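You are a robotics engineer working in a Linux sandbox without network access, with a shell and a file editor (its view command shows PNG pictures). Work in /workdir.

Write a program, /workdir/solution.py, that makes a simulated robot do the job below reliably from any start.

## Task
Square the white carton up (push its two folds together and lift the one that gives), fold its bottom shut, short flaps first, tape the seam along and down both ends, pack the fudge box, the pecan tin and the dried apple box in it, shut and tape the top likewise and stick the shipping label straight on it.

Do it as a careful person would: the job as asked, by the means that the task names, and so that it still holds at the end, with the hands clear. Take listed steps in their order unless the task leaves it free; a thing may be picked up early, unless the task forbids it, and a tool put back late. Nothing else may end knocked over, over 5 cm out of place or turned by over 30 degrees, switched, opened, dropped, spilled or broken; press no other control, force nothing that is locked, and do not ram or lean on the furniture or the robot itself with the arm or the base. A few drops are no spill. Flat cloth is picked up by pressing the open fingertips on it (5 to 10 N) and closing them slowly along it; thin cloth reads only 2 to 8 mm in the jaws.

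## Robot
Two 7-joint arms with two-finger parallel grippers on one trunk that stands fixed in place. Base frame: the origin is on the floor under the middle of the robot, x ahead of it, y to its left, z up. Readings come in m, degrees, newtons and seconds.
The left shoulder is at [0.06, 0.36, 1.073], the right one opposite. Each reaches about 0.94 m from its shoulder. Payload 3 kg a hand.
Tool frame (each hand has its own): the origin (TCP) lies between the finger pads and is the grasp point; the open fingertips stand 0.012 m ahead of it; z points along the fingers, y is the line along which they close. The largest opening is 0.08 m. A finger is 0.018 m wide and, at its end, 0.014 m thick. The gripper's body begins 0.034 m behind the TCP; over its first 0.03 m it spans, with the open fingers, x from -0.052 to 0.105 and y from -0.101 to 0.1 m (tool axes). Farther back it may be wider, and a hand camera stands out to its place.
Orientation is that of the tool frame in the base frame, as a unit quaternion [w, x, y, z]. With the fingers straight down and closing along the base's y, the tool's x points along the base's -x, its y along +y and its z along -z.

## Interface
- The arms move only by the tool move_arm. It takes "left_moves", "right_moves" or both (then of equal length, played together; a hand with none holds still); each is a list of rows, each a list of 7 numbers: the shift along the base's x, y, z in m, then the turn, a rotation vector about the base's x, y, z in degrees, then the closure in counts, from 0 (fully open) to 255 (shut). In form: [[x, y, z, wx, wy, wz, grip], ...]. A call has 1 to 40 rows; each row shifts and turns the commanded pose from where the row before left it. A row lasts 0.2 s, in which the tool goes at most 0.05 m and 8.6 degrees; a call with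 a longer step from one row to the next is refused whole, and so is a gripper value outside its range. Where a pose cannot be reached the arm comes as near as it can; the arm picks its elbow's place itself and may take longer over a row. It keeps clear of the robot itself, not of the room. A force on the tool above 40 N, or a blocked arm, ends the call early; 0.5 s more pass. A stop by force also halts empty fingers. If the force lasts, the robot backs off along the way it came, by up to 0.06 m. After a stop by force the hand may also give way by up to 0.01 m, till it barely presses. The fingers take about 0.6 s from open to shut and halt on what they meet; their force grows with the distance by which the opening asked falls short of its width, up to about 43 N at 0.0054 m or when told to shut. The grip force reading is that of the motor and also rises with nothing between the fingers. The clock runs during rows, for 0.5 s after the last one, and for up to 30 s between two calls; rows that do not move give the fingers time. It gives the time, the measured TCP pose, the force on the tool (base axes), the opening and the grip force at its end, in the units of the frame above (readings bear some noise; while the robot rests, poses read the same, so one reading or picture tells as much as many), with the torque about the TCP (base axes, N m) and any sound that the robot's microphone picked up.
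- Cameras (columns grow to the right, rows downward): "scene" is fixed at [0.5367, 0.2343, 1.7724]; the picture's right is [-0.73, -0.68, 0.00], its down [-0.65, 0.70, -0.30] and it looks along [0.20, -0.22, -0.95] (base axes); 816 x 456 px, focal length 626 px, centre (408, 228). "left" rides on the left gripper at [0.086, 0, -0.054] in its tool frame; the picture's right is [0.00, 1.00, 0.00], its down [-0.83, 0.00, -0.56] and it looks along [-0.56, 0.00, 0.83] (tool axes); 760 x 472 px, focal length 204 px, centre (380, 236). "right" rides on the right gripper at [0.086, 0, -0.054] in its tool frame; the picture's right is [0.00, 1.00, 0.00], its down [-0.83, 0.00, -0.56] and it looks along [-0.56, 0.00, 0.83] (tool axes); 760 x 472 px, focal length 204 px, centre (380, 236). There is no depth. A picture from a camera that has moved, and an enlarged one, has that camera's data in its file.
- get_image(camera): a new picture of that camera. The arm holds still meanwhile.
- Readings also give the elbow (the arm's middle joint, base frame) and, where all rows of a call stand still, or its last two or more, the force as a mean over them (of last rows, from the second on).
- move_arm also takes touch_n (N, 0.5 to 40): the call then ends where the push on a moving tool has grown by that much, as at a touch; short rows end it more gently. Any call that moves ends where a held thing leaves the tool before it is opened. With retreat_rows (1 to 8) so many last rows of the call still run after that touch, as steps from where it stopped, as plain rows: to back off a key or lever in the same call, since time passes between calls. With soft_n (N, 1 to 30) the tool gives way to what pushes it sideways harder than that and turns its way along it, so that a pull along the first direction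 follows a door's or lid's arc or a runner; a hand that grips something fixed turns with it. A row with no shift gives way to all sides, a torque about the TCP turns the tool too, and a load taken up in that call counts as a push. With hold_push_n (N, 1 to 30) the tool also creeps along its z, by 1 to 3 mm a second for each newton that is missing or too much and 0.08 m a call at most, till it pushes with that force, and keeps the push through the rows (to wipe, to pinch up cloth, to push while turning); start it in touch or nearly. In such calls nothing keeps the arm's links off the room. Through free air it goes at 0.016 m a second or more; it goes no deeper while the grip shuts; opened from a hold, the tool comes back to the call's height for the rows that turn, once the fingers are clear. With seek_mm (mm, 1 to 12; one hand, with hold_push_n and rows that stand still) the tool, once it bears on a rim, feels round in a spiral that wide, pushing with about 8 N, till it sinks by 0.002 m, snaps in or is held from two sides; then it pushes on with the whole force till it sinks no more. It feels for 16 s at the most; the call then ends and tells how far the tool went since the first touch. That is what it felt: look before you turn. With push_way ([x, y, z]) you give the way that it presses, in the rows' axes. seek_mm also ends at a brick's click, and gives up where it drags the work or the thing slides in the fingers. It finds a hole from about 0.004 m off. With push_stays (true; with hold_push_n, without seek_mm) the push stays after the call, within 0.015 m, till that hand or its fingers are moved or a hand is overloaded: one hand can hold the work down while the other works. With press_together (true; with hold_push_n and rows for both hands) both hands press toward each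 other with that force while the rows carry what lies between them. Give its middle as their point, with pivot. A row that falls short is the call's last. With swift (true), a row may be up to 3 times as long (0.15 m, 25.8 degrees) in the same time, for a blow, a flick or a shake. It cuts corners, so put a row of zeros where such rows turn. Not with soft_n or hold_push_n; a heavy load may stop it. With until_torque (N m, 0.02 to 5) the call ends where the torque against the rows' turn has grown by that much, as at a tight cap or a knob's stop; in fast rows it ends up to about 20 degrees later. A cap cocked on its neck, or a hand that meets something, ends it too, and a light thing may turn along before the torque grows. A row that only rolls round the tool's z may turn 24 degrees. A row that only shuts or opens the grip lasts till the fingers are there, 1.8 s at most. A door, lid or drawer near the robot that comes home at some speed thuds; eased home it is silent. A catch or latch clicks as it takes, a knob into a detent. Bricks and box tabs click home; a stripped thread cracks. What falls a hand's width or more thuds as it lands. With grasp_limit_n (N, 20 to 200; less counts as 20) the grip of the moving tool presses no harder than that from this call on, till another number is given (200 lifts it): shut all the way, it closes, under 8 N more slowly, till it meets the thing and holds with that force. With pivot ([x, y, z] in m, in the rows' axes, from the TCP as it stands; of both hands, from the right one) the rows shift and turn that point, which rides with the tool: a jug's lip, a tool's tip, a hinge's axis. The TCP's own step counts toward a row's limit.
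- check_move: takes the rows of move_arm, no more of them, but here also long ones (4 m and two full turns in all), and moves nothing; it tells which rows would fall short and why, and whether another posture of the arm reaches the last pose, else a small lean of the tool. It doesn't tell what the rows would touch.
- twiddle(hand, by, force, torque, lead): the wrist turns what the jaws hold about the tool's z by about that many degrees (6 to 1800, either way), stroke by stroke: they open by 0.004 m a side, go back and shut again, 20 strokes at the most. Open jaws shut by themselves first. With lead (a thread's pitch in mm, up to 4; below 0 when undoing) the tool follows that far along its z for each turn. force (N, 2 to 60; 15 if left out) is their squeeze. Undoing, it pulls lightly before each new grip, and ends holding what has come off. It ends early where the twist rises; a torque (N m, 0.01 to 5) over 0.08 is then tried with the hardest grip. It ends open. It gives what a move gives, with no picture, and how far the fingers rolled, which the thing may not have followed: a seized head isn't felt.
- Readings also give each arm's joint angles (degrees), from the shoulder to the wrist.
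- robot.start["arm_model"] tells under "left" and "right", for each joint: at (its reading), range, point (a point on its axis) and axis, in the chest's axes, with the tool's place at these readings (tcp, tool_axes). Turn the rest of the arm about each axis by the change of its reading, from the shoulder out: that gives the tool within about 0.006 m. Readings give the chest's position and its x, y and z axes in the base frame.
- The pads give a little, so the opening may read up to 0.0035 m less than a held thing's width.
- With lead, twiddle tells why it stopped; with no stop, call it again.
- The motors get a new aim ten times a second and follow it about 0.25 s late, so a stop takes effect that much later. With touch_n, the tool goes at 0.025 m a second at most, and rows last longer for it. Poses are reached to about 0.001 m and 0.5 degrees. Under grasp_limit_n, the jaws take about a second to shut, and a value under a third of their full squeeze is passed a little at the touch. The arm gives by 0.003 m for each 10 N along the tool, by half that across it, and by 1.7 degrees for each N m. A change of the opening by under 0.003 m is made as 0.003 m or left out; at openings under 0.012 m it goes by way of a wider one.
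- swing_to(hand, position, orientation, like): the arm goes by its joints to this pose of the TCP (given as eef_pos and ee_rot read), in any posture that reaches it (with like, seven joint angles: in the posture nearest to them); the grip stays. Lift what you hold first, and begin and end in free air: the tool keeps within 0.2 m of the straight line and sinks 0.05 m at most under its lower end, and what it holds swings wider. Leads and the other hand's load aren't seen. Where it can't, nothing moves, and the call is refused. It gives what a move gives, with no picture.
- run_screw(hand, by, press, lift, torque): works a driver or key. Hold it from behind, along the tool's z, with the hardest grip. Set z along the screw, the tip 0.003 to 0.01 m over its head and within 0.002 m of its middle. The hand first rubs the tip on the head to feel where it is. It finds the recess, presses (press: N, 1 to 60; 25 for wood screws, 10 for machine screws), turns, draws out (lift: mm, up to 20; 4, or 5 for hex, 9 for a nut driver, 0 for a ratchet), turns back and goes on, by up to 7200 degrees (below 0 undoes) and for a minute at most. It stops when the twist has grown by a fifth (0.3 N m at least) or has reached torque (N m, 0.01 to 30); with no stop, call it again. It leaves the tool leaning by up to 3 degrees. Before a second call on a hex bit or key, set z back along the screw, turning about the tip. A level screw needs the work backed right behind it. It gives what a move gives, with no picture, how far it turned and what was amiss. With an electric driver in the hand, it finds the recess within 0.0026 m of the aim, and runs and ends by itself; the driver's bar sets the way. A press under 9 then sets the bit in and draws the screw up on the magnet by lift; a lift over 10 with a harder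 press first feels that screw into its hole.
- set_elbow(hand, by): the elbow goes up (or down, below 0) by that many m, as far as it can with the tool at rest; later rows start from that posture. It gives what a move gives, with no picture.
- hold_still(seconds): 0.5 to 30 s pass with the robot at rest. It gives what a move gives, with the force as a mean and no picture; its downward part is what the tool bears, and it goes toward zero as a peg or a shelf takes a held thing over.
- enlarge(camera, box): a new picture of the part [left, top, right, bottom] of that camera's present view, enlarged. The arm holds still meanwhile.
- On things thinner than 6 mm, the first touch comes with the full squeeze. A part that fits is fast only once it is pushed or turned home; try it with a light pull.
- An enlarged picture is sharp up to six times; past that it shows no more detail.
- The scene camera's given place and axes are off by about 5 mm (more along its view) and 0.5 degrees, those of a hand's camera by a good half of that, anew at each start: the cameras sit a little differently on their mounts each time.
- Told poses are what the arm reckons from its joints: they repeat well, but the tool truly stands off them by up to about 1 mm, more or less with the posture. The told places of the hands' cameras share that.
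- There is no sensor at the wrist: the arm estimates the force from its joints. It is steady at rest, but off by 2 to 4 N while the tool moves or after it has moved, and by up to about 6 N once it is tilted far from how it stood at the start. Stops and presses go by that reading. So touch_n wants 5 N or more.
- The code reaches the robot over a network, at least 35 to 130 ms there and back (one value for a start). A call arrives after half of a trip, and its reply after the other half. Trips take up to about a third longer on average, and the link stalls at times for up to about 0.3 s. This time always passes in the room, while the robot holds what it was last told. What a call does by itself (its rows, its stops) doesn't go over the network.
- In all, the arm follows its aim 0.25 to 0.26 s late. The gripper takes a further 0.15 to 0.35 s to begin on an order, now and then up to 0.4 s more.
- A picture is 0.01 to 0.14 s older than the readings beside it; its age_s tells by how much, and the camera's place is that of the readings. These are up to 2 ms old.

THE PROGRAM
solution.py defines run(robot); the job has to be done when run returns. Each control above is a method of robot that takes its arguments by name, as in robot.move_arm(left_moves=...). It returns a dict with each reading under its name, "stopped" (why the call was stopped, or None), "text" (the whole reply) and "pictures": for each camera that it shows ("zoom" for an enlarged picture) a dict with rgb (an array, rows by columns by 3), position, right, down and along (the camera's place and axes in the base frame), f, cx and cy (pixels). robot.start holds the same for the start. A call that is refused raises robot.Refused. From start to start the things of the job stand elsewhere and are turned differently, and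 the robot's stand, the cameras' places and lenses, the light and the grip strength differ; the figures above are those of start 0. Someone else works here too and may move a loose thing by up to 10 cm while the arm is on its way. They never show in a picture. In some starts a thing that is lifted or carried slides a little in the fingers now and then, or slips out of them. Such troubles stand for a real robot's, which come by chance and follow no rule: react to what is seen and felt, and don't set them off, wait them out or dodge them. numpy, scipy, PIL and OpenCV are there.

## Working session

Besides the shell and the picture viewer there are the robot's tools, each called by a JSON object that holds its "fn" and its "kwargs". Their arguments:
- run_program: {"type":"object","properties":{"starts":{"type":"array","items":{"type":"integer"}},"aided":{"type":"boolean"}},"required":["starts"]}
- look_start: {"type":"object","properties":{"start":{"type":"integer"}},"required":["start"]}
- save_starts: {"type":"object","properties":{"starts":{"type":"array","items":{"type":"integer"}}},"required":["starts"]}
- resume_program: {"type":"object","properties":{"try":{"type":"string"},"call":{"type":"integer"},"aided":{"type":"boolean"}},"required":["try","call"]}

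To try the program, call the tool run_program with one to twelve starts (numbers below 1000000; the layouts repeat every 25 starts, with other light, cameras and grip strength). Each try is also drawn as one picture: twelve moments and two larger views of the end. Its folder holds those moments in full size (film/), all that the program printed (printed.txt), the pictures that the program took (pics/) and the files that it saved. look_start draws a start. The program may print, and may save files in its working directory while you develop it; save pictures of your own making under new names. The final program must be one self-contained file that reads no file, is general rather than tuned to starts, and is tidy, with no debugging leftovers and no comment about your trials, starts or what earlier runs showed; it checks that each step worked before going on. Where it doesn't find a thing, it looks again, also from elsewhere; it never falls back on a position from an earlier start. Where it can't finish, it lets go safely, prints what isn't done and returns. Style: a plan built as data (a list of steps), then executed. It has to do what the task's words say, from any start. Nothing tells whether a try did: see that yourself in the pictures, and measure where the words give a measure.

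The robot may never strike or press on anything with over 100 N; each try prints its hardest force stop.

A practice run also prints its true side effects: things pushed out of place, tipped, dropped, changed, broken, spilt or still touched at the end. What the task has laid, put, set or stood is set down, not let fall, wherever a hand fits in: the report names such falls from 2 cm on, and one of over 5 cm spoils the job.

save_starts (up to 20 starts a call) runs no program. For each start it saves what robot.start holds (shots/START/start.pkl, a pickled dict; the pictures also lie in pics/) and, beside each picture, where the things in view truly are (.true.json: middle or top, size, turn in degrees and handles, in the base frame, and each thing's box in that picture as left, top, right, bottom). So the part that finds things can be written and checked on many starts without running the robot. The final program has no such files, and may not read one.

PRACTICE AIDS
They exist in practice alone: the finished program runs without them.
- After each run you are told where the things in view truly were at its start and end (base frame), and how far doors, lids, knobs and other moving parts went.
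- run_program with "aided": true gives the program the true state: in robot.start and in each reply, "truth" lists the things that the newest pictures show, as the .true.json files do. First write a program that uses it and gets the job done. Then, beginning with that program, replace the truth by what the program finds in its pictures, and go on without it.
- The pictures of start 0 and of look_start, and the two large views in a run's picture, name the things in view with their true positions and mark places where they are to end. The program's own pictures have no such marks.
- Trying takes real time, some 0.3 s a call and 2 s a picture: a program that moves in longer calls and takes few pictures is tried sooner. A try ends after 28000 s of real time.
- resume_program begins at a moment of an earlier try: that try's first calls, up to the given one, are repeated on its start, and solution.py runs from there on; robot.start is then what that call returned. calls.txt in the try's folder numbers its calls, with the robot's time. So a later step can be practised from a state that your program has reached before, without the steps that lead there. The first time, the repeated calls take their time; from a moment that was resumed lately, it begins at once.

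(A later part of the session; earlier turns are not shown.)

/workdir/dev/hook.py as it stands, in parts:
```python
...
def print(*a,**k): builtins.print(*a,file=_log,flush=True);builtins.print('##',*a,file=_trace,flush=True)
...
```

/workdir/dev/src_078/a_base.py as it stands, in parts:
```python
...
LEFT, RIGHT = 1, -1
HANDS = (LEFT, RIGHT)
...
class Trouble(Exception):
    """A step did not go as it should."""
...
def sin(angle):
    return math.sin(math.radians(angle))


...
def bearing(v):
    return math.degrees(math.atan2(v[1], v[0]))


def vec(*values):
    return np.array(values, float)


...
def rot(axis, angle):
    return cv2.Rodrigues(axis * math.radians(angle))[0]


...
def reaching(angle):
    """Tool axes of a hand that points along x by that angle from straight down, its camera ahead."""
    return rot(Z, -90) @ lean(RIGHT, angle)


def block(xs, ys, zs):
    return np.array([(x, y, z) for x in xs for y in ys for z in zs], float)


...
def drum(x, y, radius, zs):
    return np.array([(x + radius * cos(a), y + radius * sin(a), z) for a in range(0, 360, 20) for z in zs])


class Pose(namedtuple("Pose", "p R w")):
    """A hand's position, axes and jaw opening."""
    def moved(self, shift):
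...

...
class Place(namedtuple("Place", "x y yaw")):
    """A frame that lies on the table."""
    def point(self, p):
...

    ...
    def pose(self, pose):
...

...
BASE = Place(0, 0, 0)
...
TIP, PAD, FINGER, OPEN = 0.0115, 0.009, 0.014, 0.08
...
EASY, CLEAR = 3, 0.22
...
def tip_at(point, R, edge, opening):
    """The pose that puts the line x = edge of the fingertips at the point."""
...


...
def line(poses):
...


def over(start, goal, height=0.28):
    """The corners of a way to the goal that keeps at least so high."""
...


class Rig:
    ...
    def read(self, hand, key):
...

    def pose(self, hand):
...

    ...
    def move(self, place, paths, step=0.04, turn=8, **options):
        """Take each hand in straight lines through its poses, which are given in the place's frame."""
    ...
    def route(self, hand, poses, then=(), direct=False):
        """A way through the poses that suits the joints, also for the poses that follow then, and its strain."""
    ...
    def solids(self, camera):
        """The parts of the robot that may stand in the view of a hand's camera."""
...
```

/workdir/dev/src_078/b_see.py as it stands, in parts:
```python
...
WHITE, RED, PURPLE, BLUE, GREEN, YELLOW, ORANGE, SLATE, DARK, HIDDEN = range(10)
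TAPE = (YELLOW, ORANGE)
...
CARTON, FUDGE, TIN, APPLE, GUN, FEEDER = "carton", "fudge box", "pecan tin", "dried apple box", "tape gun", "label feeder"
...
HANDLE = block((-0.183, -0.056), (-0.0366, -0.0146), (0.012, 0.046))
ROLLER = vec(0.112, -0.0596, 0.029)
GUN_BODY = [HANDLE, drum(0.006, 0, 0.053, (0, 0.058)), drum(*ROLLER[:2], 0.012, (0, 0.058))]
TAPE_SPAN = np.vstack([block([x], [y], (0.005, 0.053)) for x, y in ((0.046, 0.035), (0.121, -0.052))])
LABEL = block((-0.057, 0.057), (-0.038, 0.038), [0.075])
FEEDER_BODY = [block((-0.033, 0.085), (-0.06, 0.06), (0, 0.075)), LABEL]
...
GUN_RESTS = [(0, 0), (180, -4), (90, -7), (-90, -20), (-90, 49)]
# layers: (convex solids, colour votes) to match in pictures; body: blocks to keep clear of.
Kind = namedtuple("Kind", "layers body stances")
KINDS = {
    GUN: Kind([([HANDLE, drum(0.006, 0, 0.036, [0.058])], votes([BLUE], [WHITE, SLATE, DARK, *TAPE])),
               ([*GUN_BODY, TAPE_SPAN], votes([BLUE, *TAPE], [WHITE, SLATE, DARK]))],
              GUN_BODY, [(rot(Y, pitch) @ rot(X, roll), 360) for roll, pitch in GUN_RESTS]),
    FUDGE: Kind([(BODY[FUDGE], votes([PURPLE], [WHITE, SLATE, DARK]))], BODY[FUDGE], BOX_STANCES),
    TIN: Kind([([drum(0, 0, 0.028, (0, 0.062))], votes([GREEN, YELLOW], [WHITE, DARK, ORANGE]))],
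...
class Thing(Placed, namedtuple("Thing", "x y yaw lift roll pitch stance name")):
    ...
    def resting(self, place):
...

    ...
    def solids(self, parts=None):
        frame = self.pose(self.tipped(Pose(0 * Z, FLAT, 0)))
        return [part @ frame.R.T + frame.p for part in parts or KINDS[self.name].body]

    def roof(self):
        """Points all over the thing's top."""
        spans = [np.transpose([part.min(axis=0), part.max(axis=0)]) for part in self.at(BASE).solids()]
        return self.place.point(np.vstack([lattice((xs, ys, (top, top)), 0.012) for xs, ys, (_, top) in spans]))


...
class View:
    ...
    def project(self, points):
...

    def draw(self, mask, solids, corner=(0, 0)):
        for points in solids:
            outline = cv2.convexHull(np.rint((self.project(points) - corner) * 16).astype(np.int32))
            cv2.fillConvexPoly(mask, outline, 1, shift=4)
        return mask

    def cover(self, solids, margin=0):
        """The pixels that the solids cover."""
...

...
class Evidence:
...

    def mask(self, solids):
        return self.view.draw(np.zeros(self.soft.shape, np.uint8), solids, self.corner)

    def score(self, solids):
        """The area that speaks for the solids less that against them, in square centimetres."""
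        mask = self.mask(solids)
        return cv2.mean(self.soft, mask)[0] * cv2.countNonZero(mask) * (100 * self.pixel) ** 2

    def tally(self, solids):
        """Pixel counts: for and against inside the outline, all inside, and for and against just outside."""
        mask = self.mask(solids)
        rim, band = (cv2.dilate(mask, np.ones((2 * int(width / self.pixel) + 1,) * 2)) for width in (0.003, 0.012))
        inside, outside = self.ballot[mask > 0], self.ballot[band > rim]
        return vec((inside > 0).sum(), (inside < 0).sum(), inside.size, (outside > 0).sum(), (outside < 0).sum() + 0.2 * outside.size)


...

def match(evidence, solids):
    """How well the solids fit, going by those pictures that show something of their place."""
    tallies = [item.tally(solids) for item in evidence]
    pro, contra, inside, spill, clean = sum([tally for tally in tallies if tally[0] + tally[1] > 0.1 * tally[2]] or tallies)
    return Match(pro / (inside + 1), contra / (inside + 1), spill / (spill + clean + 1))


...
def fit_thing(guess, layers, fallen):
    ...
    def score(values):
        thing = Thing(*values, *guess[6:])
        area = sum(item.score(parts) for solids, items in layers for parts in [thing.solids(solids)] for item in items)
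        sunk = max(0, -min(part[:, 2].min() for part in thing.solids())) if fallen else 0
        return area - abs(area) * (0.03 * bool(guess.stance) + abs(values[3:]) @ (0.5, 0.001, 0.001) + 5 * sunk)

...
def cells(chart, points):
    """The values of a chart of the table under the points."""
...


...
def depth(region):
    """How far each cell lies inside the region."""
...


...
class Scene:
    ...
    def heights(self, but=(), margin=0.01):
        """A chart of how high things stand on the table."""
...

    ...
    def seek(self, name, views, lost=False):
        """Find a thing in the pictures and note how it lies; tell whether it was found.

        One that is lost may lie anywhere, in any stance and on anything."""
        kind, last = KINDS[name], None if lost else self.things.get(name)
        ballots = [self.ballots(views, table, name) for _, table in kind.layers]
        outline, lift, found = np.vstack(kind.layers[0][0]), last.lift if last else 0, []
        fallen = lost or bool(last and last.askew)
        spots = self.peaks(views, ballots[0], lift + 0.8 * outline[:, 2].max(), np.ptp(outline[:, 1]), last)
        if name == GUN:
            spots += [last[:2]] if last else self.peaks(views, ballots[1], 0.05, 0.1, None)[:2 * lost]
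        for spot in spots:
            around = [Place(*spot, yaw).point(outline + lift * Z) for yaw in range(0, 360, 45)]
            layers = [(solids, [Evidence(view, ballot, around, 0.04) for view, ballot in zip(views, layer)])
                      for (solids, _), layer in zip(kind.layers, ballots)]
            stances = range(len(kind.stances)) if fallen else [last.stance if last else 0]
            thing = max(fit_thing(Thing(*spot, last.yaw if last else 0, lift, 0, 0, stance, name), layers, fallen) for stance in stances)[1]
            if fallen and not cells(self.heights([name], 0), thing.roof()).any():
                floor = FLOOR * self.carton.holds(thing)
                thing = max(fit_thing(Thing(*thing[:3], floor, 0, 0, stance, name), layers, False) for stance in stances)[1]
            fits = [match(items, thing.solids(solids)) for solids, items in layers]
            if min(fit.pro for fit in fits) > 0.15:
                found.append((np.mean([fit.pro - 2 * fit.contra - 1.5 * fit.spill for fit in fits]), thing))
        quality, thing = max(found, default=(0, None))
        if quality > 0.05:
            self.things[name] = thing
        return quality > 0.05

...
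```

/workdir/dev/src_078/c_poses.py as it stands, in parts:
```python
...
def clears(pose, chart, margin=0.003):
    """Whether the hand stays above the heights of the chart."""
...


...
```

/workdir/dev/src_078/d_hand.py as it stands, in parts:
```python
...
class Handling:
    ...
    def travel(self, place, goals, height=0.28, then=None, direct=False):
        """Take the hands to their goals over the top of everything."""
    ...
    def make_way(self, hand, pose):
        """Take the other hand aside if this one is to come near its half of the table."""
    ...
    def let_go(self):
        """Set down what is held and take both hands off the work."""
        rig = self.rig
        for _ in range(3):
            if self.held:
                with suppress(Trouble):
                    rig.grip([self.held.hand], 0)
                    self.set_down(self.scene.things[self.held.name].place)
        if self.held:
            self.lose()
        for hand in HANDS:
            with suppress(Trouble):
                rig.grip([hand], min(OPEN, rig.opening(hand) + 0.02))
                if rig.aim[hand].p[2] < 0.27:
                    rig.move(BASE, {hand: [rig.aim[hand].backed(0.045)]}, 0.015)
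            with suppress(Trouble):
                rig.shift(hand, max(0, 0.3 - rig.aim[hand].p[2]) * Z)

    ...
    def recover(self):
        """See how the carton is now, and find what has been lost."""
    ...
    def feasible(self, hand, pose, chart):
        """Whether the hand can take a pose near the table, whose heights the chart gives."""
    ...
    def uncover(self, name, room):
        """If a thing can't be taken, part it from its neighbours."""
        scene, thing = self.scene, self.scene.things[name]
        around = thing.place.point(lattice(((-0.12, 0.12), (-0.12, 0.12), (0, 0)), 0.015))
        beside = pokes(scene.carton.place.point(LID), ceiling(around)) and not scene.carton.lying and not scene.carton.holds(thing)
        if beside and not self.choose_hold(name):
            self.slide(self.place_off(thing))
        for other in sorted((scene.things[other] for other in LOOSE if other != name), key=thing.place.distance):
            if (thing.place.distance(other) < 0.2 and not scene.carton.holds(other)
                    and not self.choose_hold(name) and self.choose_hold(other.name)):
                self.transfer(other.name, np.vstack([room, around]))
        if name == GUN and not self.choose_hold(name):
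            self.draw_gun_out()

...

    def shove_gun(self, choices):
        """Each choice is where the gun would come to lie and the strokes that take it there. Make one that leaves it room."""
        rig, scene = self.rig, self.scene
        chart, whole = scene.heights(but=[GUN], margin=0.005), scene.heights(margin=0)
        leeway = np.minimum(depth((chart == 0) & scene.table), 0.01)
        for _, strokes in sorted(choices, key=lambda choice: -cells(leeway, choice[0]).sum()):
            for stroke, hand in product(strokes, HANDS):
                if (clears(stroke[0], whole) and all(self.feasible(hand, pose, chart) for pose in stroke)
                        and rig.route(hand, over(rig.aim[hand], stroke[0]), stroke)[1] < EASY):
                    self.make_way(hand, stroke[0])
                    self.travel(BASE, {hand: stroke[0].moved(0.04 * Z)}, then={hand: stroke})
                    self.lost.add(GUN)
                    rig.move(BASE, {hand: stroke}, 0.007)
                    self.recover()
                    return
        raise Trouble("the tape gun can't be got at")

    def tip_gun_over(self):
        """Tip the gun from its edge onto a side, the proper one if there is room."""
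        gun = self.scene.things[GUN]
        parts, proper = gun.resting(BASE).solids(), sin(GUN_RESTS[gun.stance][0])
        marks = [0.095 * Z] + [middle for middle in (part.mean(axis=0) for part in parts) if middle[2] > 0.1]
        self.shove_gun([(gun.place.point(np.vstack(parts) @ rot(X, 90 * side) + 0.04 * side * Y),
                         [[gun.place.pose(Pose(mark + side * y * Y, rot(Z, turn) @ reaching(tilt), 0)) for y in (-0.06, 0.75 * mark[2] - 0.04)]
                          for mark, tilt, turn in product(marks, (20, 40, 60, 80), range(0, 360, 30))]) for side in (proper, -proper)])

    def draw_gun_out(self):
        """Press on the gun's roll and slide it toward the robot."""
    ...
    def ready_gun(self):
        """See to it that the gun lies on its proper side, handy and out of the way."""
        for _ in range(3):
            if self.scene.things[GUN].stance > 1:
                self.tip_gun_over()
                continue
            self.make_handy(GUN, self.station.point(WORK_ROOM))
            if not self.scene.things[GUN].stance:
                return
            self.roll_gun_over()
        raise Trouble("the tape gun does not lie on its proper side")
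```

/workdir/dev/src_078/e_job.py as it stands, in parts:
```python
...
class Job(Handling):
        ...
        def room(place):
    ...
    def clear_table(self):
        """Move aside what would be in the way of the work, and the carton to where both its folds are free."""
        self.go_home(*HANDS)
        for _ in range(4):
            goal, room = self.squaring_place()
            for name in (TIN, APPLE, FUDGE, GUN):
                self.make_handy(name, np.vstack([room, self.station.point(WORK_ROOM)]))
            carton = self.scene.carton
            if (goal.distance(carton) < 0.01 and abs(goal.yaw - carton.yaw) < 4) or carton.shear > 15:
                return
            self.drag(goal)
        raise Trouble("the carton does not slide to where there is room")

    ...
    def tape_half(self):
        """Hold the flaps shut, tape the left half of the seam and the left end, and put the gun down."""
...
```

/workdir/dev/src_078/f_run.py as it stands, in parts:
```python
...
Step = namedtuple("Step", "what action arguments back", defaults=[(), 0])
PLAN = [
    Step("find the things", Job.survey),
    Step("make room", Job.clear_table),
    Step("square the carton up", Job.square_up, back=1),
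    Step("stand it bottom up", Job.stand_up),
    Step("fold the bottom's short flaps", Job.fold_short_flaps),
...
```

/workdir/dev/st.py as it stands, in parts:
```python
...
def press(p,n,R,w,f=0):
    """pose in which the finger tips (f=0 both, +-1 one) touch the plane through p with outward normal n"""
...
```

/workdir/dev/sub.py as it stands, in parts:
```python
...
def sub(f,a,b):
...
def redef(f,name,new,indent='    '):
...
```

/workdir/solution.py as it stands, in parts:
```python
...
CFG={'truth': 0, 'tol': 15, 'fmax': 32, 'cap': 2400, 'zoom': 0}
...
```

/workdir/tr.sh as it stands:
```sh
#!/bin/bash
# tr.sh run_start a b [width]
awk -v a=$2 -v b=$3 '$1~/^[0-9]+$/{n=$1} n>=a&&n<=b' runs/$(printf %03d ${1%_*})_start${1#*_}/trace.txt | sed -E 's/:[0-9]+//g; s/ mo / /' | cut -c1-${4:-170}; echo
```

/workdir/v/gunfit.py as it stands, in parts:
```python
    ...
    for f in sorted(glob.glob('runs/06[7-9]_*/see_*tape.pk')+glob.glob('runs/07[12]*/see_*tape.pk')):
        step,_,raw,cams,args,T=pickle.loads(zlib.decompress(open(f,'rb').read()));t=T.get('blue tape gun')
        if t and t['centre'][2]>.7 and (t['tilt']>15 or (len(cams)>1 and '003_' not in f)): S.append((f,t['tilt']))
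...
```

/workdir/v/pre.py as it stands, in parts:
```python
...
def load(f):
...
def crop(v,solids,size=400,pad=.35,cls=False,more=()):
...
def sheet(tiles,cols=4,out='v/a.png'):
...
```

```bash
cd /workdir && cat > v/plate.py <<'E'
exec(open('v/pre.py').read())
tiles=[]
for f in ('runs/078_start178/see_314_tape.pk','runs/078_start178/see_372_tape.pk'):
    step,sc,V,a,T=load(f);sc.seek(GUN,V);g=sc.things[GUN];v=V[0]
    x,y=np.meshgrid(np.arange(-.2,.15,.0005),np.arange(.08,-.12,-.0005))
    P=g.solids([np.dstack([x,y,0*x]).reshape(-1,3)])[0].reshape(*x.shape,3)
    im=cv2.remap(v.rgb,v.project(P).astype('f4'),None,cv2.INTER_LINEAR).clip(0,255).astype('u1');o=im.copy()
    for t in range(-20,16,2): cv2.line(o,(int((t/100+.2)/.0005),0),(int((t/100+.2)/.0005),500),(255,255,0) if t%10==0 else(0,255,0),1)
    for t in range(-12,9,2): cv2.line(o,(0,int((.08-t/100)/.0005)),(800,int((.08-t/100)/.0005)),(255,255,0) if t%10==0 else(0,255,0),1)
    tiles.append((im*.7+o*.3).astype('u1'))
sheet(tiles,2)
E
python3 v/plate.py
```

```text
(no output)
```

View /workdir/v/a.png

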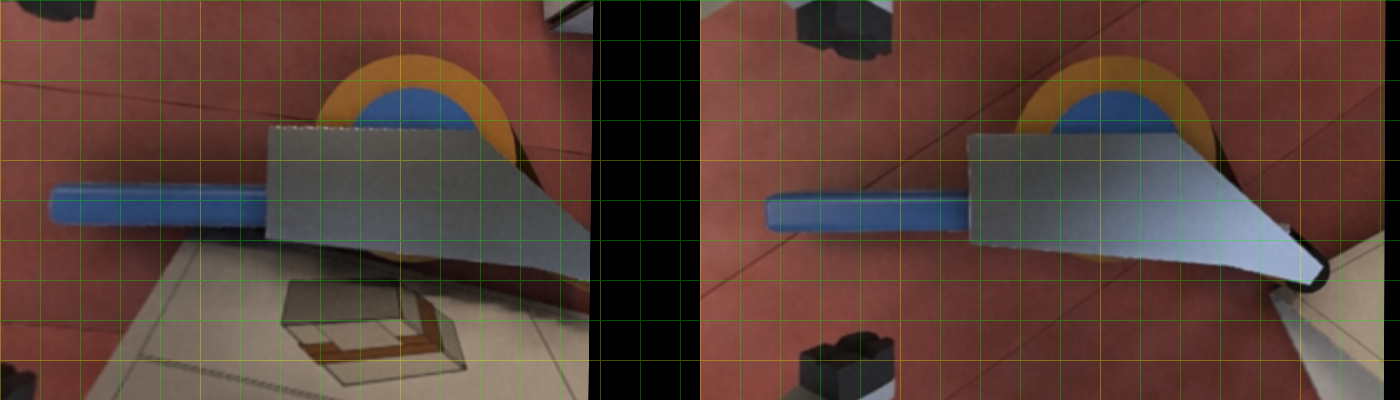

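```bash
cd /workdir && cat dev/sub.py && cat > v/lost.py <<'E'
exec(open('v/pre.py').read())
import sys
cv2.setNumThreads(1)
C=sys.argv[1:]
tiles=[]
for c in C:
    r,n=c.split(':');r,s=r.split('_');f=f'runs/{int(r):03d}_start{s}/see_{n}_tape.pk'
    step,sc,V,a,T=load(f);t0=time.time();ok=sc.seek(GUN,V,lost=True);t=T.get('blue tape gun');p=sc.things[GUN]
    print(c,ok and np.round(p[:7],3),t and (np.round(t['centre'],3),round(t['yaw'])),round(time.time()-t0),flush=True)
    v=max(V,key=lambda v:(v.cover(p.solids())&np.isin(v.colours,(BLUE,*TAPE))).sum());im=crop(v,p.solids(),250,pad=.15 if ok else 1);cv2.putText(im,c+' '+str(ok and p.stance),(3,14),0,.5,(255,255,0));tiles.append(im)
sheet(tiles,6,os.environ.get('O','v/a.png'))
E
python3 - <<'E'
exec(open('dev/sub.py').read())
sub('b','''LABEL = block(''','''SIDE_PLATE = np.array([(-0.067, -0.042, 0), (-0.067, 0.017, 0), (0.038, 0.017, 0), (0.114, -0.055, 0), (0.105, -0.064, 0)])
LABEL = block(''')
sub('b','''# layers: (convex solids, colour votes) to match in pictures; body: blocks to keep clear of.
Kind = namedtuple("Kind", "layers body stances")''','''# layers: (convex solids, colour votes) to match in pictures; body: blocks to keep clear of; mirrors: faces that may show any colour.
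Kind = namedtuple("Kind", "layers body stances mirrors", defaults=[()])''')
sub('b','''for roll, pitch in GUN_RESTS]),''','''for roll, pitch in GUN_RESTS], [SIDE_PLATE]),''')
sub('b','''for part in parts or KINDS[self.name].body]
''','''for part in parts or KINDS[self.name].body]

    def mirrors(self):
        faces = KINDS[self.name].mirrors
        return faces and self.solids(faces)
''')
sub('b','''    def draw(self, mask, solids, corner=(0, 0)):''','''    def draw(self, mask, solids, corner=(0, 0), value=1):''')
sub('b','''cv2.fillConvexPoly(mask, outline, 1, shift=4)''','''cv2.fillConvexPoly(mask, outline, value, shift=4)''')
sub('b','''    def mask(self, solids):
        return self.view.draw(np.zeros(self.soft.shape, np.uint8), solids, self.corner)

    def score(self, solids):''','''    def mask(self, solids, mirrors=()):
        """The pixels that the solids cover, but for those of mirrors that face the eye."""
        view = self.view
        facing = [face for face in mirrors if np.linalg.det(face[:3] - view.eye) < 0]
        return view.draw(view.draw(np.zeros(self.soft.shape, np.uint8), solids, self.corner), facing, self.corner, 0)

    def score(self, solids, mirrors=()):''')
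sub('b','''        mask = self.mask(solids)
        return cv2.mean''','''        mask = self.mask(solids, mirrors)
        return cv2.mean''')
sub('b','''    def tally(self, solids):''','''    def tally(self, solids, mirrors):''')
sub('b','''self.ballot[mask > 0], self.ballot[band > rim]''','''self.ballot[self.mask(solids, mirrors) > 0], self.ballot[band > rim]''')
sub('b','''def match(evidence, solids):''','''def match(evidence, solids, mirrors=()):''')
sub('b','''item.tally(solids) for''','''item.tally(solids, mirrors) for''')
sub('b','''        area = sum(item.score(parts) for solids''','''        mirrors = thing.mirrors()
        area = sum(item.score(parts, mirrors) for solids''')
sub('b','''match(items, thing.solids(solids)) for''','''match(items, thing.solids(solids), thing.mirrors()) for''')
E
python3 - <<'E'
import numpy as np
F=np.array([(-0.067, -0.042, 0), (-0.067, 0.017, 0), (0.038, 0.017, 0)])
print(np.linalg.det(F-[0,0,-1]),'should be <0')
E
(O=v/a1.png python3 v/lost.py 79_190:498 79_195:316 79_195:324 72_1117:418 72_1117:432 71_1001:201 71_1001:242 71_1002:152 71_1015:266 71_1017:109 78_176:105 78_178:308 > /tmp/l1 &
O=v/a2.png python3 v/lost.py 71_1010:111 71_1010:135 71_1014:130 71_1014:144 71_1014:233 71_1015:218 71_1021:244 71_1023:110 69_139:524 69_139:538 69_146:395 64_3:275 > /tmp/l2; wait); cat /tmp/l1 /tmp/l2; python3 -c "
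import cv2,numpy as np;cv2.imwrite('v/a.png',np.vstack([cv2.imread('v/a1.png'),cv2.imread('v/a2.png')]))"
```

```text
import glob,re
def path(f): return glob.glob(f'src/{f}_*.py')[0] if len(f)==1 else f
def sub(f,a,b):
    f=path(f);s=open(f).read();assert s.count(a)==1,(f,a,s.count(a));open(f,'w').write(s.replace(a,b))
def redef(f,name,new,indent='    '):
    f=path(f)
    s=open(f).read();m=re.search(r'^'+indent+'def '+name+r'\(.*?\n(?=\n*(?:'+indent+r'\S|\S|\Z))',s,re.S|re.M);assert m,name
    new=new.strip('\n');open(f,'w').write(s[:m.start()]+new+'\n'+s[m.end():] if new else s[:m.start()]+s[m.end():].lstrip('\n'))
-0.006195000000000003 should be <0
79_190:498 [   0.941    0.456 -101.125    0.       0.       0.       3.   ] None 23
79_195:316 False None 25
79_195:324 False None 46
72_1117:418 [   0.609    0.605 -101.75     0.       0.       0.       3.   ] (array([0.618, 0.633, 0.789]), -101) 20
72_1117:432 [  0.636   0.592 -43.781   0.      0.      0.      3.   ] (array([0.617, 0.612, 0.789]), -43) 19
71_1001:201 [  0.855   0.499 -75.      0.      0.      0.      1.   ] (array([0.854, 0.527, 0.767]), -73) 31
71_1001:242 [  0.87    0.512 -77.062   0.      0.      0.      1.   ] (array([0.873, 0.539, 0.767]), -76) 25
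71_1002:152 False None 14
71_1015:266 [   0.854    0.322 -168.438    0.       0.       0.       1.   ] None 27
71_1017:109 [   0.727    0.469 -125.5     -0.001   -5.25     0.       1.   ] (array([0.75 , 0.488, 0.767]), -125) 19
78_176:105 [  0.849   0.242 166.      0.002   0.875  -0.875   3.   ] None 22
78_178:308 [  0.817   0.324 -92.875   0.     -1.75    0.      1.   ] None 27
71_1010:111 [   0.982    0.366 -155.312    0.       0.       0.       1.   ] None 35
71_1010:135 [   0.996    0.354 -147.       0.       0.       0.       1.   ] None 35
71_1014:130 [   0.899    0.286 -102.031    0.       0.       0.       1.   ] None 35
71_1014:144 [   0.793    0.298 -102.094    0.       0.       0.       1.   ] None 32
71_1014:233 [   0.925    0.335 -125.       0.       0.       0.       1.   ] None 34
71_1015:218 [   0.823    0.372 -163.125    0.      -2.625    0.       1.   ] None 26
71_1021:244 [   0.876    0.281 -126.      -0.001   -1.75     0.       1.   ] None 22
71_1023:110 [   1.028    0.164 -143.       0.       0.       0.       1.   ] None 37
69_139:524 [   0.719    0.288 -173.938    0.       0.       0.       4.   ] (array([0.734, 0.286, 0.827]), -171) 52
69_139:538 [  0.724   0.207 176.25    0.001   0.      0.      4.   ] None 38
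69_146:395 [  0.874   0.646 -24.531   0.      0.      0.      0.   ] None 22
64_3:275 [ 0.576  0.29  10.875  0.     0.     0.     0.   ] None 14
```

View /workdir/v/a.png

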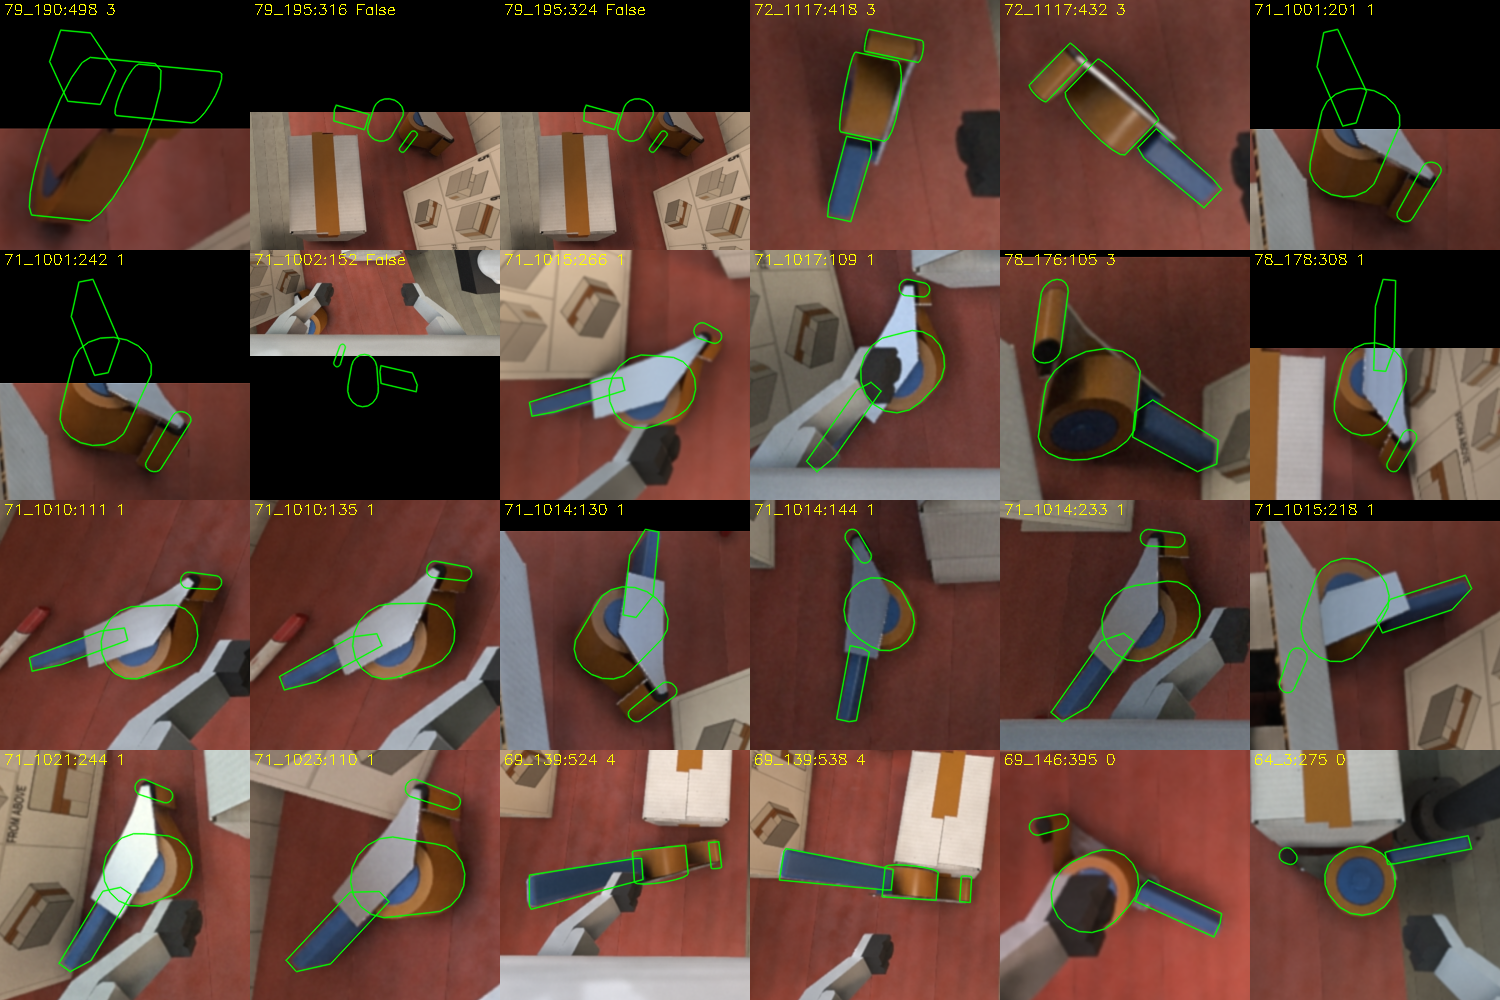

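```bash
cd /workdir && sed -n '/^def rolling/,$p' src/c_poses.py; cat dev/extra.py | cut -c1-250; sed -n '/^def run/,$p' dev/hook.py | cut -c1-240; ls runs/079_start190/ck_2* runs/079_start195/ck_8*
```

```text
def rolling(y, z, slant):
    """The hand that has the gun's roller at (0, y, z) and its handle slanted to the left from upright."""
    axes = np.column_stack([vec(0, -sin(slant), -cos(slant)), vec(0, -cos(slant), sin(slant)), -X])
    return GUN_GRASP.jaws(0).moved(-ROLLER).turned(axes).moved(vec(0, y, z))


def passing(roll=0):
    """The left hand as it holds the gun up, and the right one at the handle's end, rolled round it."""
    left = Place(0.67, -0.18, -30).pose(rolling(0, 0.11, 10))
    axes = left.R @ GUN_GRASP.R.T
    end = vec(HANDLE[0, 0] + 0.008, *HANDLE.mean(axis=0)[1:])
    return left, Pose(left.p + axes @ (end - GUN_GRASP.p), axes @ rot(X, roll) @ reaching(90), 0)


def nipping(x, z, opening=0, pitch=42):
    """Jaws above one another that point along x and down by the pitch."""
    return Pose(vec(x, 0, z), reaching(90 - pitch) @ rot(Z, 90), opening)


def peeling(x, z, opening=0):
    """The jaws at the free edge of the label on its feeder, shifted by x and z."""
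    return nipping(LABEL[0, 0] + x, LABEL[0, 2] + z, opening)


def sticking(y, z, opening=0, pitch=35):
    """The right hand with the label, over the near half of the lid."""
    return nipping(y, ON_BOTTOM + z, opening, pitch).turned(rot(Z, 90)).moved(LABEL_LINE * X)


def dabbing(y, z, opening=0.04):
    """The left fingertips over the label on the lid."""
    return tip_at(vec(LABEL_LINE, y, ON_BOTTOM + z), lean(LEFT, 40), -PAD, opening)


def clears(pose, chart, margin=0.003):
    """Whether the hand stays above the heights of the chart."""
    points = hand_points(pose)
    return (points[:, 2] > cells(chart, points) + margin).all()


def ceiling(points):
    """A chart of how high a thing may stand without meeting the points."""
    chart = np.ones(GRID.shape[:2], np.float32)
    np.minimum.at(chart.reshape(-1), cells(np.arange(chart.size).reshape(chart.shape), points), points[:, 2])
    return cv2.erode(chart, np.ones((5, 5)))


def pokes(points, limit):
    """Whether any of the points stands higher than the chart allows."""
    return (cells(limit, points) < points[..., 2] + 0.003).any(axis=-1)


LID = lattice(((-SIDE, SIDE), (-END, END), (ON_BOTTOM, ON_BOTTOM)), 0.015)
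# How low the carton and the hands come around the place where it is worked on.
WORK_ROOM = np.vstack([[rot(Z, turn) @ (0.133, 0, 0) for turn in range(0, 360, 6)]] + [lattice((xs, ys, (z, z)), 0.015) for xs, ys, z in [
    ((-0.1, 0.1), (-0.12, 0.12), 0.0),
    ((-0.12, 0.12), (-0.12, 0.12), 0.06),
    ((-0.1, 0.1), (-0.19, 0.19), 0.05),
    ((-0.08, 0.08), (-0.21, 0.21), 0.015),
    ((-0.06, 0.08), (-0.26, 0.26), 0.067),
    ((-0.12, -0.06), (-0.26, 0.26), 0.045),
    ((-0.24, -0.14), (-0.22, -0.12), 0.03),
    ((0.14, 0.22), (0.12, 0.22), 0.05),
]])

DZ=[0.014]
def first(job):
    rig=job.rig
    if not hasattr(job,'begun'):
        job.begun=1;rig.reading=rig.robot.r.start;rig.aim={LEFT:rig.pose(LEFT).jaws(0),RIGHT:rig.pose(RIGHT)};job.held=Hold(GUN,LEFT,GUN_GRASP);job.let_go();job.recover()
    job.tape_half()
    job.travel(job.scene.carton.place,{LEFT:Pose(vec(0,0.24,0.12),lean(LEFT,85),OPEN)},0.1);rig.robot.enlarge(camera='left',box=[230,90,530,330]);job.observe()
    DZ[0]=0.02
PLAN[18]=Step('tape a',first);PLAN[20]=Step('tape b',first)
def run(robot):
    spy=Spy(robot)
    if CFG.get('start'): spy.start=pickle.loads(base64.b64decode(CFG['start']))
    START[0]=spy.start
    try: _run(spy)
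    except Exception: print(traceback.format_exc()[-900:]);builtins.print('EXC')
    pickle.dump((plain(spy.start),ROWS),open('rows.pkl','wb'))
    print(f'end @{spy.n} {spy.clock:.0f}s')
runs/079_start190/ck_2.pkl
runs/079_start190/ck_20.pkl
runs/079_start190/ck_20_503.pkl
runs/079_start190/ck_20_509.pkl
runs/079_start190/ck_20_515.pkl
runs/079_start190/ck_20_521.pkl
runs/079_start190/ck_20_527.pkl
runs/079_start195/ck_8.pkl
runs/079_start195/ck_8_330.pkl
runs/079_start195/ck_8_336.pkl
runs/079_start195/ck_8_342.pkl
runs/079_start195/ck_8_348.pkl
runs/079_start195/ck_8_354.pkl
```

```bash
cd /workdir && python3 - <<'E'
exec(open('dev/sub.py').read())
sub('c','''def nipping(''','''def toppling(gun):
    """For each side that the gun can be tipped onto from its edge, the proper one first: where it would lie, and strokes that do it."""
    parts, proper = gun.resting(BASE).solids(), sin(GUN_RESTS[gun.stance][0])
    marks = [0.095 * Z] + [middle for middle in (part.mean(axis=0) for part in parts) if middle[2] > 0.1]
    return [(gun.place.point(np.vstack(parts) @ rot(X, 90 * side) + 0.04 * side * Y),
             [[gun.place.pose(Pose(mark + side * y * Y, rot(Z, turn) @ reaching(tilt), 0)) for y in (-0.06, 0.75 * mark[2] - 0.04)]
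              for mark, tilt, turn in product(marks, (20, 40, 60, 80), range(0, 360, 30))]) for side in (proper, -proper)]


def drawing(gun, shoulder):
    """For each way that leads toward the shoulder: where the gun would lie, and strokes that press on its roll and draw it there."""
    middle = gun.solids([ROLL])[0].mean(axis=0)
    place, z = Place(*middle[:2], bearing(middle - shoulder)), middle[2] + (0.042 if gun.stance > 1 else 0.018)
    presses = [place.pose(tip_at(vec(-inset, 0, z), reaching(tilt) @ rot(Z, spin), 0 if spin else -PAD * (tilt > 25), 0 if spin else 0.02))
               for inset, spin in (product([0.012], (0, 90, -90)) if gun.stance > 1 else product((0.02, 0.038), [0]))
               for tilt in range(0, 50, 7)]
    shifts = [rot(Z, place.yaw + turn) @ vec(-0.11, 0, 0) for turn in sorted(range(-80, 81, 20), key=abs)]
    return [(gun.roof() + shift, [[press.moved(0.022 * Z), press, press.moved(shift)] for press in presses]) for shift in shifts]


def nipping(''')
sub('b','''GUN_BODY = [HANDLE, drum(0.006, 0, 0.053, (0, 0.058)), ''','''ROLL = drum(0.006, 0, 0.053, (0, 0.058))
GUN_BODY = [HANDLE, ROLL, ''')
redef('d','shove_gun','''
    def shove_gun(self):
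        """Tip the gun off its edge if it stands on one and that can be done, or else draw it nearer, so that it is left with room."""
        rig, scene, gun = self.rig, self.scene, self.scene.things[GUN]
        chart, whole = scene.heights(but=[GUN], margin=0.005), scene.heights(margin=0)
        leeway = np.minimum(depth((chart == 0) & scene.table), 0.01)
        for choices in (toppling(gun) if gun.stance > 1 else [], drawing(gun, rig.arms[LEFT].shoulder)):
            strokes = [stroke for _, some in sorted(choices, key=lambda choice: -cells(leeway, choice[0]).sum()) for stroke in some]
            for stroke, hand in product(strokes, HANDS):
                if (clears(stroke[0], whole) and all(self.feasible(hand, pose, chart) for pose in stroke)
                        and rig.route(hand, over(rig.aim[hand], stroke[0]), stroke)[1] < EASY):
                    self.make_way(hand, stroke[0])
                    self.travel(BASE, {hand: stroke[0].moved(0.04 * Z)}, then={hand: stroke})
                    self.lost.add(GUN)
                    rig.move(BASE, {hand: stroke}, 0.007)
                    self.recover()
                    return
        self.lost.add(GUN)
        raise Trouble("the tape gun can't be got at")
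''')
redef('d','tip_gun_over','');redef('d','draw_gun_out','')
sub('d','self.draw_gun_out()','self.shove_gun()');sub('d','self.tip_gun_over()','self.shove_gun()')
sub('d','''        for _ in range(3):
            if self.scene.things[GUN].stance > 1:''','''        for _ in range(4):
            if self.scene.things[GUN].stance > 1:''')
E
cat > dev/extra.py <<'E'
def first(job):
    if not hasattr(job,'begun'):
        job.begun=1;job.lost.add(GUN);job.recover()
    job.tape_half()
PLAN[CFG['first']]=Step('tape a',first)
E
python3 mk.py extra truth=0 tol=15 fmax=32 cap=2400 zoom=0 first=20 last=20 run=79 s=190 ck="'20_503'"
```

```text
resume 079_start190 call 503
```

{"fn": "resume_program", "kwargs": {"try": "079_start190", "call": 503, "aided": true}}

```text
start 190: the program ran to its end; ended at 1144 s after 98 calls; force stops 0; side effects: none; picture: runs/080_start190/film.png
truly, at the start (base frame, m): fudge box middle [0.62, -0.093, 0.758], turned 163.0 degrees; white carton inside top [0.601, 0.251, 0.818], turned -91.0 degrees; pecan tin middle [0.784, -0.069, 0.771], turned -39.0 degrees; dried apple box middle [0.604, -0.257, 0.76], turned 79.0 degrees; shipping label middle [0.754, -0.209, 0.815], turned -73.0 degrees; white carton left bottom flap middle [0.561, 0.286, 0.748], turned to 0.0 degrees (shut 90.0, open 0.0); white carton front bottom flap middle [0.557, 0.251, 0.742], turned to 0.0 degrees (shut 90.0, open 0.0); white carton left wall middle [0.646, 0.285, 0.748], turned to 2.0 degrees (shut 90.0, open 0.0); label feeder middle [0.779, -0.201, 0.777], turned -73.0 degrees; white carton back bottom flap middle [0.555, 0.101, 0.751], turned to 0.0 degrees (shut 90.0, open 0.0); white carton left top flap middle [0.731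, 0.284, 0.748], turned to 0.0 degrees (shut 90.0, open 0.0); white carton back wall middle [0.644, 0.1, 0.751], turned to 178.0 degrees (shut 90.0, open 0.0); white carton front top flap middle [0.735, 0.249, 0.742], turned to 0.0 degrees (shut 90.0, open 0.0); white carton right bottom flap middle [0.559, 0.066, 0.744], turned to -0.0 degrees (shut 90.0, open 0.0); white carton right wall middle [0.643, 0.065, 0.744], turned to 2.0 degrees (shut 90.0, open 0.0); white carton back top flap middle [0.733, 0.099, 0.751], turned to 0.0 degrees (shut 90.0, open 0.0)
truly, at the end (base frame, m): white carton middle [0.746, 0.153, 0.792], turned -98.0 degrees; shipping label middle [0.754, -0.209, 0.815], turned -73.0 degrees; white carton left top flap middle [0.681, 0.233, 0.839], turned to 90.0 degrees (shut 90.0, open 0.0); white carton right top flap middle [0.658, 0.087, 0.839], turned to 90.0 degrees (shut 90.0, open 0.0); white carton left wall middle [0.684, 0.271, 0.792], turned to 87.4 degrees (shut 90.0, open 0.0); white carton right wall middle [0.654, 0.049, 0.792], turned to 87.4 degrees (shut 90.0, open 0.0); white carton back top flap middle [0.631, 0.162, 0.843], turned to 90.3 degrees (shut 90.0, open 0.0); white carton front top flap middle [0.708, 0.158, 0.843], turned to 90.3 degrees (shut 90.0, open 0.0); blue tape gun middle [0.83, 0.546, 0.769], turned -44.0 degrees; white carton back wall middle [0.593, 0.167, 0.792], turned to 92.6 degrees (shut 90.0, open 0.0); label feeder middle [0.779, -0.201, 0.777], turned -73.0 degrees
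truly, parts that move: white carton left bottom flap turns from 90 (shut) to 0 (open) degrees: 0 at the start, 0 to 107.2 on the way, 89.7 at the end; white carton front bottom flap turns from 90 (shut) to 0 (open) degrees: 0 at the start, -3.5 to 90.3 on the way, 90 at the end; white carton left wall turns from 90 (shut) to 0 (open) degrees: 2 at the start, 2 to 94.4 on the way, 87.4 at the end; white carton back bottom flap turns from 90 (shut) to 0 (open) degrees: 0 at the start, -2.5 to 90.3 on the way, 90 at the end; white carton left top flap turns from 90 (shut) to 0 (open) degrees: 0 at the start, -126.7 to 101.1 on the way, 90 at the end; white carton back wall turns from 90 (shut) to 0 (open) degrees: 178 at the start, 85.6 to 178 on the way, 92.6 at the end; white carton front top flap turns from 90 (shut) to 0 (open) degrees: 0 at the start, -36.2 to 90.3 on the way, 90.3 at the end; white carton right bottom flap turns from 90 (shut) to 0 (open) degrees: -0 at the start, -0 to 105.5 on the way, 89.7 at the end
```

```bash
cd /workdir && ./tr.sh 80_190 0 2000 150 | grep "shove\|see \|TROUB\|take<\|set_down" | cut -c1-170; python3 mk.py extra truth=0 tol=15 fmax=32 cap=2400 zoom=0 first=8 last=8 run=79 s=195 ck="'8_330'"
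```

```text
##     see tape gun [   0.941    0.456 -100.969    0.       0.       0.       3.   ]
517 977s travel<shove_gun |l p[924 448 169] w0.0 F[-1 4 2] q[-9 67 8 43 -9 50 93] 
518 978s travel<shove_gun |l p[924 447 167] w0.0 F[-0 3 1] q[-9 67 8 43 -9 50 93] 
519 979s travel<shove_gun |l p[923 449 167] w0.0 F[-1 3 2] q[-9 66 8 44 -9 49 93] 
520 985s shove_gun<ready_gun |l p[814 437 105] w0.0 F[0 3 4] q[-13 46 8 92 -14 21 99] 
##     see 531 tape gun [1 0 -0]  [0. 0. 0. 0.] MOVED [-83 11] -3 LOST? c[0.856 0.497 0.769] size[0.307 0.125 0.058]
##     see 536 tape gun [3 0 -0]  
539 1039s take<transfer |l p[851 548 34] w59.8 F[-3 -1 4] q[-23 77 29 46 -55 61 -94] 
540 1042s take<transfer |l p[851 548 34] w22.0 F[-4 1 4] q[-23 76 29 46 -55 60 -94] 
541 1043s take<transfer |l p[851 549 54] w22.0 F[2 -0 -2] q[-24 74 30 49 -54 61 -93] 
542 1045s carry<set_down |l p[784 567 79] w22.0 F[-1 0 -2] q[-24 70 27 46 -42 83 -44] 
543 1046s carry<set_down |l p[784 567 79] w22.0 F[-1 0 -2] q[-24 70 27 46 -42 83 -44] 
544 1047s carry<set_down |l p[785 568 80] w22.0 F[0 1 -3] q[-24 69 27 48 -42 81 -43] 
545 1049s lower<set_down |l p[785 567 37] w22.0 F[-1 2 0] q[-23 74 26 45 -42 79 -43] 
546 1050s set_down<transfer |l p[785 568 37] w59.8 F[-2 2 3] q[-23 75 25 44 -42 79 -43] 
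547 1052s set_down<transfer |l p[785 567 146] w59.8 F[-2 1 2] q[-25 64 30 48 -42 87 -44] 
##     see 557 tape gun [-1 -2 -1]  
560 1073s take<tape_half |l p[778 574 35] w59.8 F[1 5 3] q[-38 58 22 83 18 32 94] |r p[659 74 119] w30.1 F[0 -1 17] q[8 47 28 96 72 27 57] 
561 1075s take<tape_half |l p[778 574 35] w22.0 F[0 6 3] q[-38 58 22 83 18 32 94] |r p[659 74 119] w30.1 F[0 -1 16] q[8 47 28 96 72 27 57] 
562 1076s take<tape_half |l p[778 574 54] w22.0 F[1 3 -3] q[-38 56 23 84 17 33 96] |r p[659 74 119] w30.1 F[0 -1 17] q[8 47 28 96 72 27 57] 
593 1135s carry<set_down |l p[776 575 81] w22.0 F[-0 5 -0] q[-22 50 2 84 41 41 83] 
594 1135s carry<set_down |l p[776 575 81] w22.0 F[-0 5 -0] q[-22 50 2 84 41 41 83] 
595 1136s carry<set_down |l p[777 573 80] w22.0 F[0 6 -1] q[-22 50 2 85 42 40 84] 
596 1138s lower<set_down |l p[777 573 37] w22.0 F[2 6 -1] q[-22 55 3 82 43 38 81] 
597 1140s set_down<tape_half |l p[778 573 37] w59.8 F[2 6 3] q[-22 55 3 82 43 38 81] 
598 1141s set_down<tape_half |l p[778 573 145] w59.8 F[3 4 2] q[-21 43 0 86 40 44 87] 
resume 079_start195 call 330
```

{"fn": "resume_program", "kwargs": {"try": "079_start195", "call": 330, "aided": true}}

```text
start 195: the program ran to its end; ended at 1270 s after 144 calls; force stops 0; side effects: porch marker on the floor; porch marker was pushed out of place; picture: runs/081_start195/film.png
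truly, at the start (base frame, m): white carton middle [0.659, 0.304, 0.742], turned 111.0 degrees; fudge box middle [0.625, 0.081, 0.758], turned 106.0 degrees; white carton inside top [0.701, 0.32, 0.818], turned 111.0 degrees; pecan tin middle [0.804, -0.048, 0.771], turned 113.0 degrees; dried apple box middle [0.689, -0.113, 0.76], turned 78.0 degrees; shipping label middle [0.749, 0.098, 0.815], turned -101.0 degrees; white carton back top flap middle [0.522, 0.411, 0.751], turned to 0.0 degrees (shut 90.0, open 0.0); white carton back wall middle [0.605, 0.444, 0.751], turned to 178.0 degrees (shut 90.0, open 0.0); white carton front top flap middle [0.577, 0.272, 0.742], turned to 0.0 degrees (shut 90.0, open 0.0); white carton left top flap middle [0.593, 0.24, 0.748], turned to 0.0 degrees (shut 90.0, open 0.0); white carton back bottom flap middle [0.688, 0.476, 0.751], turned to 0.0 degrees (shut 90.0, open 0.0); white carton left wall middle [0.672, 0.271, 0.748], turned to 2.0 degrees (shut 90.0, open 0.0); white carton front bottom flap middle [0.742, 0.336, 0.742], turned to 0.0 degrees (shut 90.0, open 0.0); white carton left bottom flap middle [0.751, 0.302, 0.748], turned to 0.0 degrees (shut 90.0, open 0.0); label feeder middle [0.774, 0.093, 0.777], turned -101.0 degrees
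truly, at the end (base frame, m): white carton middle [0.657, 0.364, 0.866], turned 93.0 degrees; fudge box middle [0.621, -0.208, 0.758], turned 136.0 degrees; white carton inside top [0.58, 0.359, 0.911], turned 93.0 degrees; pecan tin middle [0.601, -0.05, 0.771], turned 113.0 degrees; dried apple box middle [0.689, -0.112, 0.76], turned 78.0 degrees; shipping label middle [0.749, 0.098, 0.815], turned -101.0 degrees; white carton left bottom flap middle [0.586, 0.289, 0.913], turned to 90.0 degrees (shut 90.0, open 0.0); white carton right bottom flap middle [0.575, 0.436, 0.913], turned to 90.0 degrees (shut 90.0, open 0.0); white carton right wall middle [0.574, 0.474, 0.866], turned to 87.4 degrees (shut 90.0, open 0.0); white carton left wall middle [0.586, 0.251, 0.866], turned to 87.4 degrees (shut 90.0, open 0.0); white carton back bottom flap middle [0.541, 0.364, 0.917], turned to 90.3 degrees (shut 90.0, open 0.0); white carton front bottom flap middle [0.619, 0.362, 0.917], turned to 90.2 degrees (shut 90.0, open 0.0); white carton right top flap middle [0.574, 0.474, 0.782], turned to 0.0 degrees (shut 90.0, open 0.0); white carton left top flap middle [0.586, 0.251, 0.782], turned to -0.0 degrees (shut 90.0, open 0.0); white carton back wall middle [0.503, 0.362, 0.866], turned to 92.6 degrees (shut 90.0, open 0.0); white carton back top flap middle [0.504, 0.362, 0.778], turned to 0.9 degrees (shut 90.0, open 0.0)
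truly, parts that move: white carton back top flap turns from 90 (shut) to 0 (open) degrees: 0 at the start, 0 to 3.6 on the way, 0.9 at the end; white carton back wall turns from 90 (shut) to 0 (open) degrees: 178 at the start, 85 to 178 on the way, 92.6 at the end; white carton front top flap turns from 90 (shut) to 0 (open) degrees: 0 at the start, 0 to 3.1 on the way, 0.9 at the end; white carton left top flap turns from 90 (shut) to 0 (open) degrees: 0 at the start, 0 to 0 on the way, -0 at the end; white carton back bottom flap turns from 90 (shut) to 0 (open) degrees: 0 at the start, -1.4 to 90.3 on the way, 90.3 at the end; white carton left wall turns from 90 (shut) to 0 (open) degrees: 2 at the start, 2 to 95 on the way, 87.4 at the end; white carton front bottom flap turns from 90 (shut) to 0 (open) degrees: 0 at the start, -3.2 to 90.3 on the way, 90.2 at the end; white carton left bottom flap turns from 90 (shut) to 0 (open) degrees: 0 at the start, 0 to 108.8 on the way, 90 at the end
```

```bash
cd /workdir && ./tr.sh 81_195 0 2000 150 | grep "shove\|see \|TROUB\|take<\|set_down\|roll_gun" | cut -c1-150
```

```text
##     see tape gun False
##     see tape gun False
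##     see tape gun [  0.978   0.72  -93.125   0.      0.      0.      1.   ]
##    TROUBLE 351 Trouble("the tape gun can't be got at")
##     see tape gun False
##     see tape gun False
##     see tape gun False
##     see tape gun [  1.009   0.731 -92.5     0.      0.      0.      1.   ]
##    TROUBLE 379 Trouble("the tape gun can't be got at")
##     see tape gun False
##     see tape gun False
##     see tape gun [  1.039   0.743 -93.438   0.      0.      0.      1.   ]
##    TROUBLE 403 Trouble("the tape gun can't be got at")
##     see tape gun False
##     see tape gun False
##     see tape gun [  1.063   0.749 -97.125   0.      0.      0.      1.   ]
##    TROUBLE 426 Trouble("the tape gun can't be got at")
##     see tape gun False
##     see tape gun False
##     see tape gun [  1.083   0.754 -98.094   0.      0.      0.      1.   ]
##    TROUBLE 447 Trouble("the tape gun can't be got at")
##     see tape gun False
##     see tape gun False
##     see tape gun [  1.087   0.756 -97.875   0.      0.      0.      1.   ]
##    TROUBLE 470 Trouble("the tape gun can't be got at")
```

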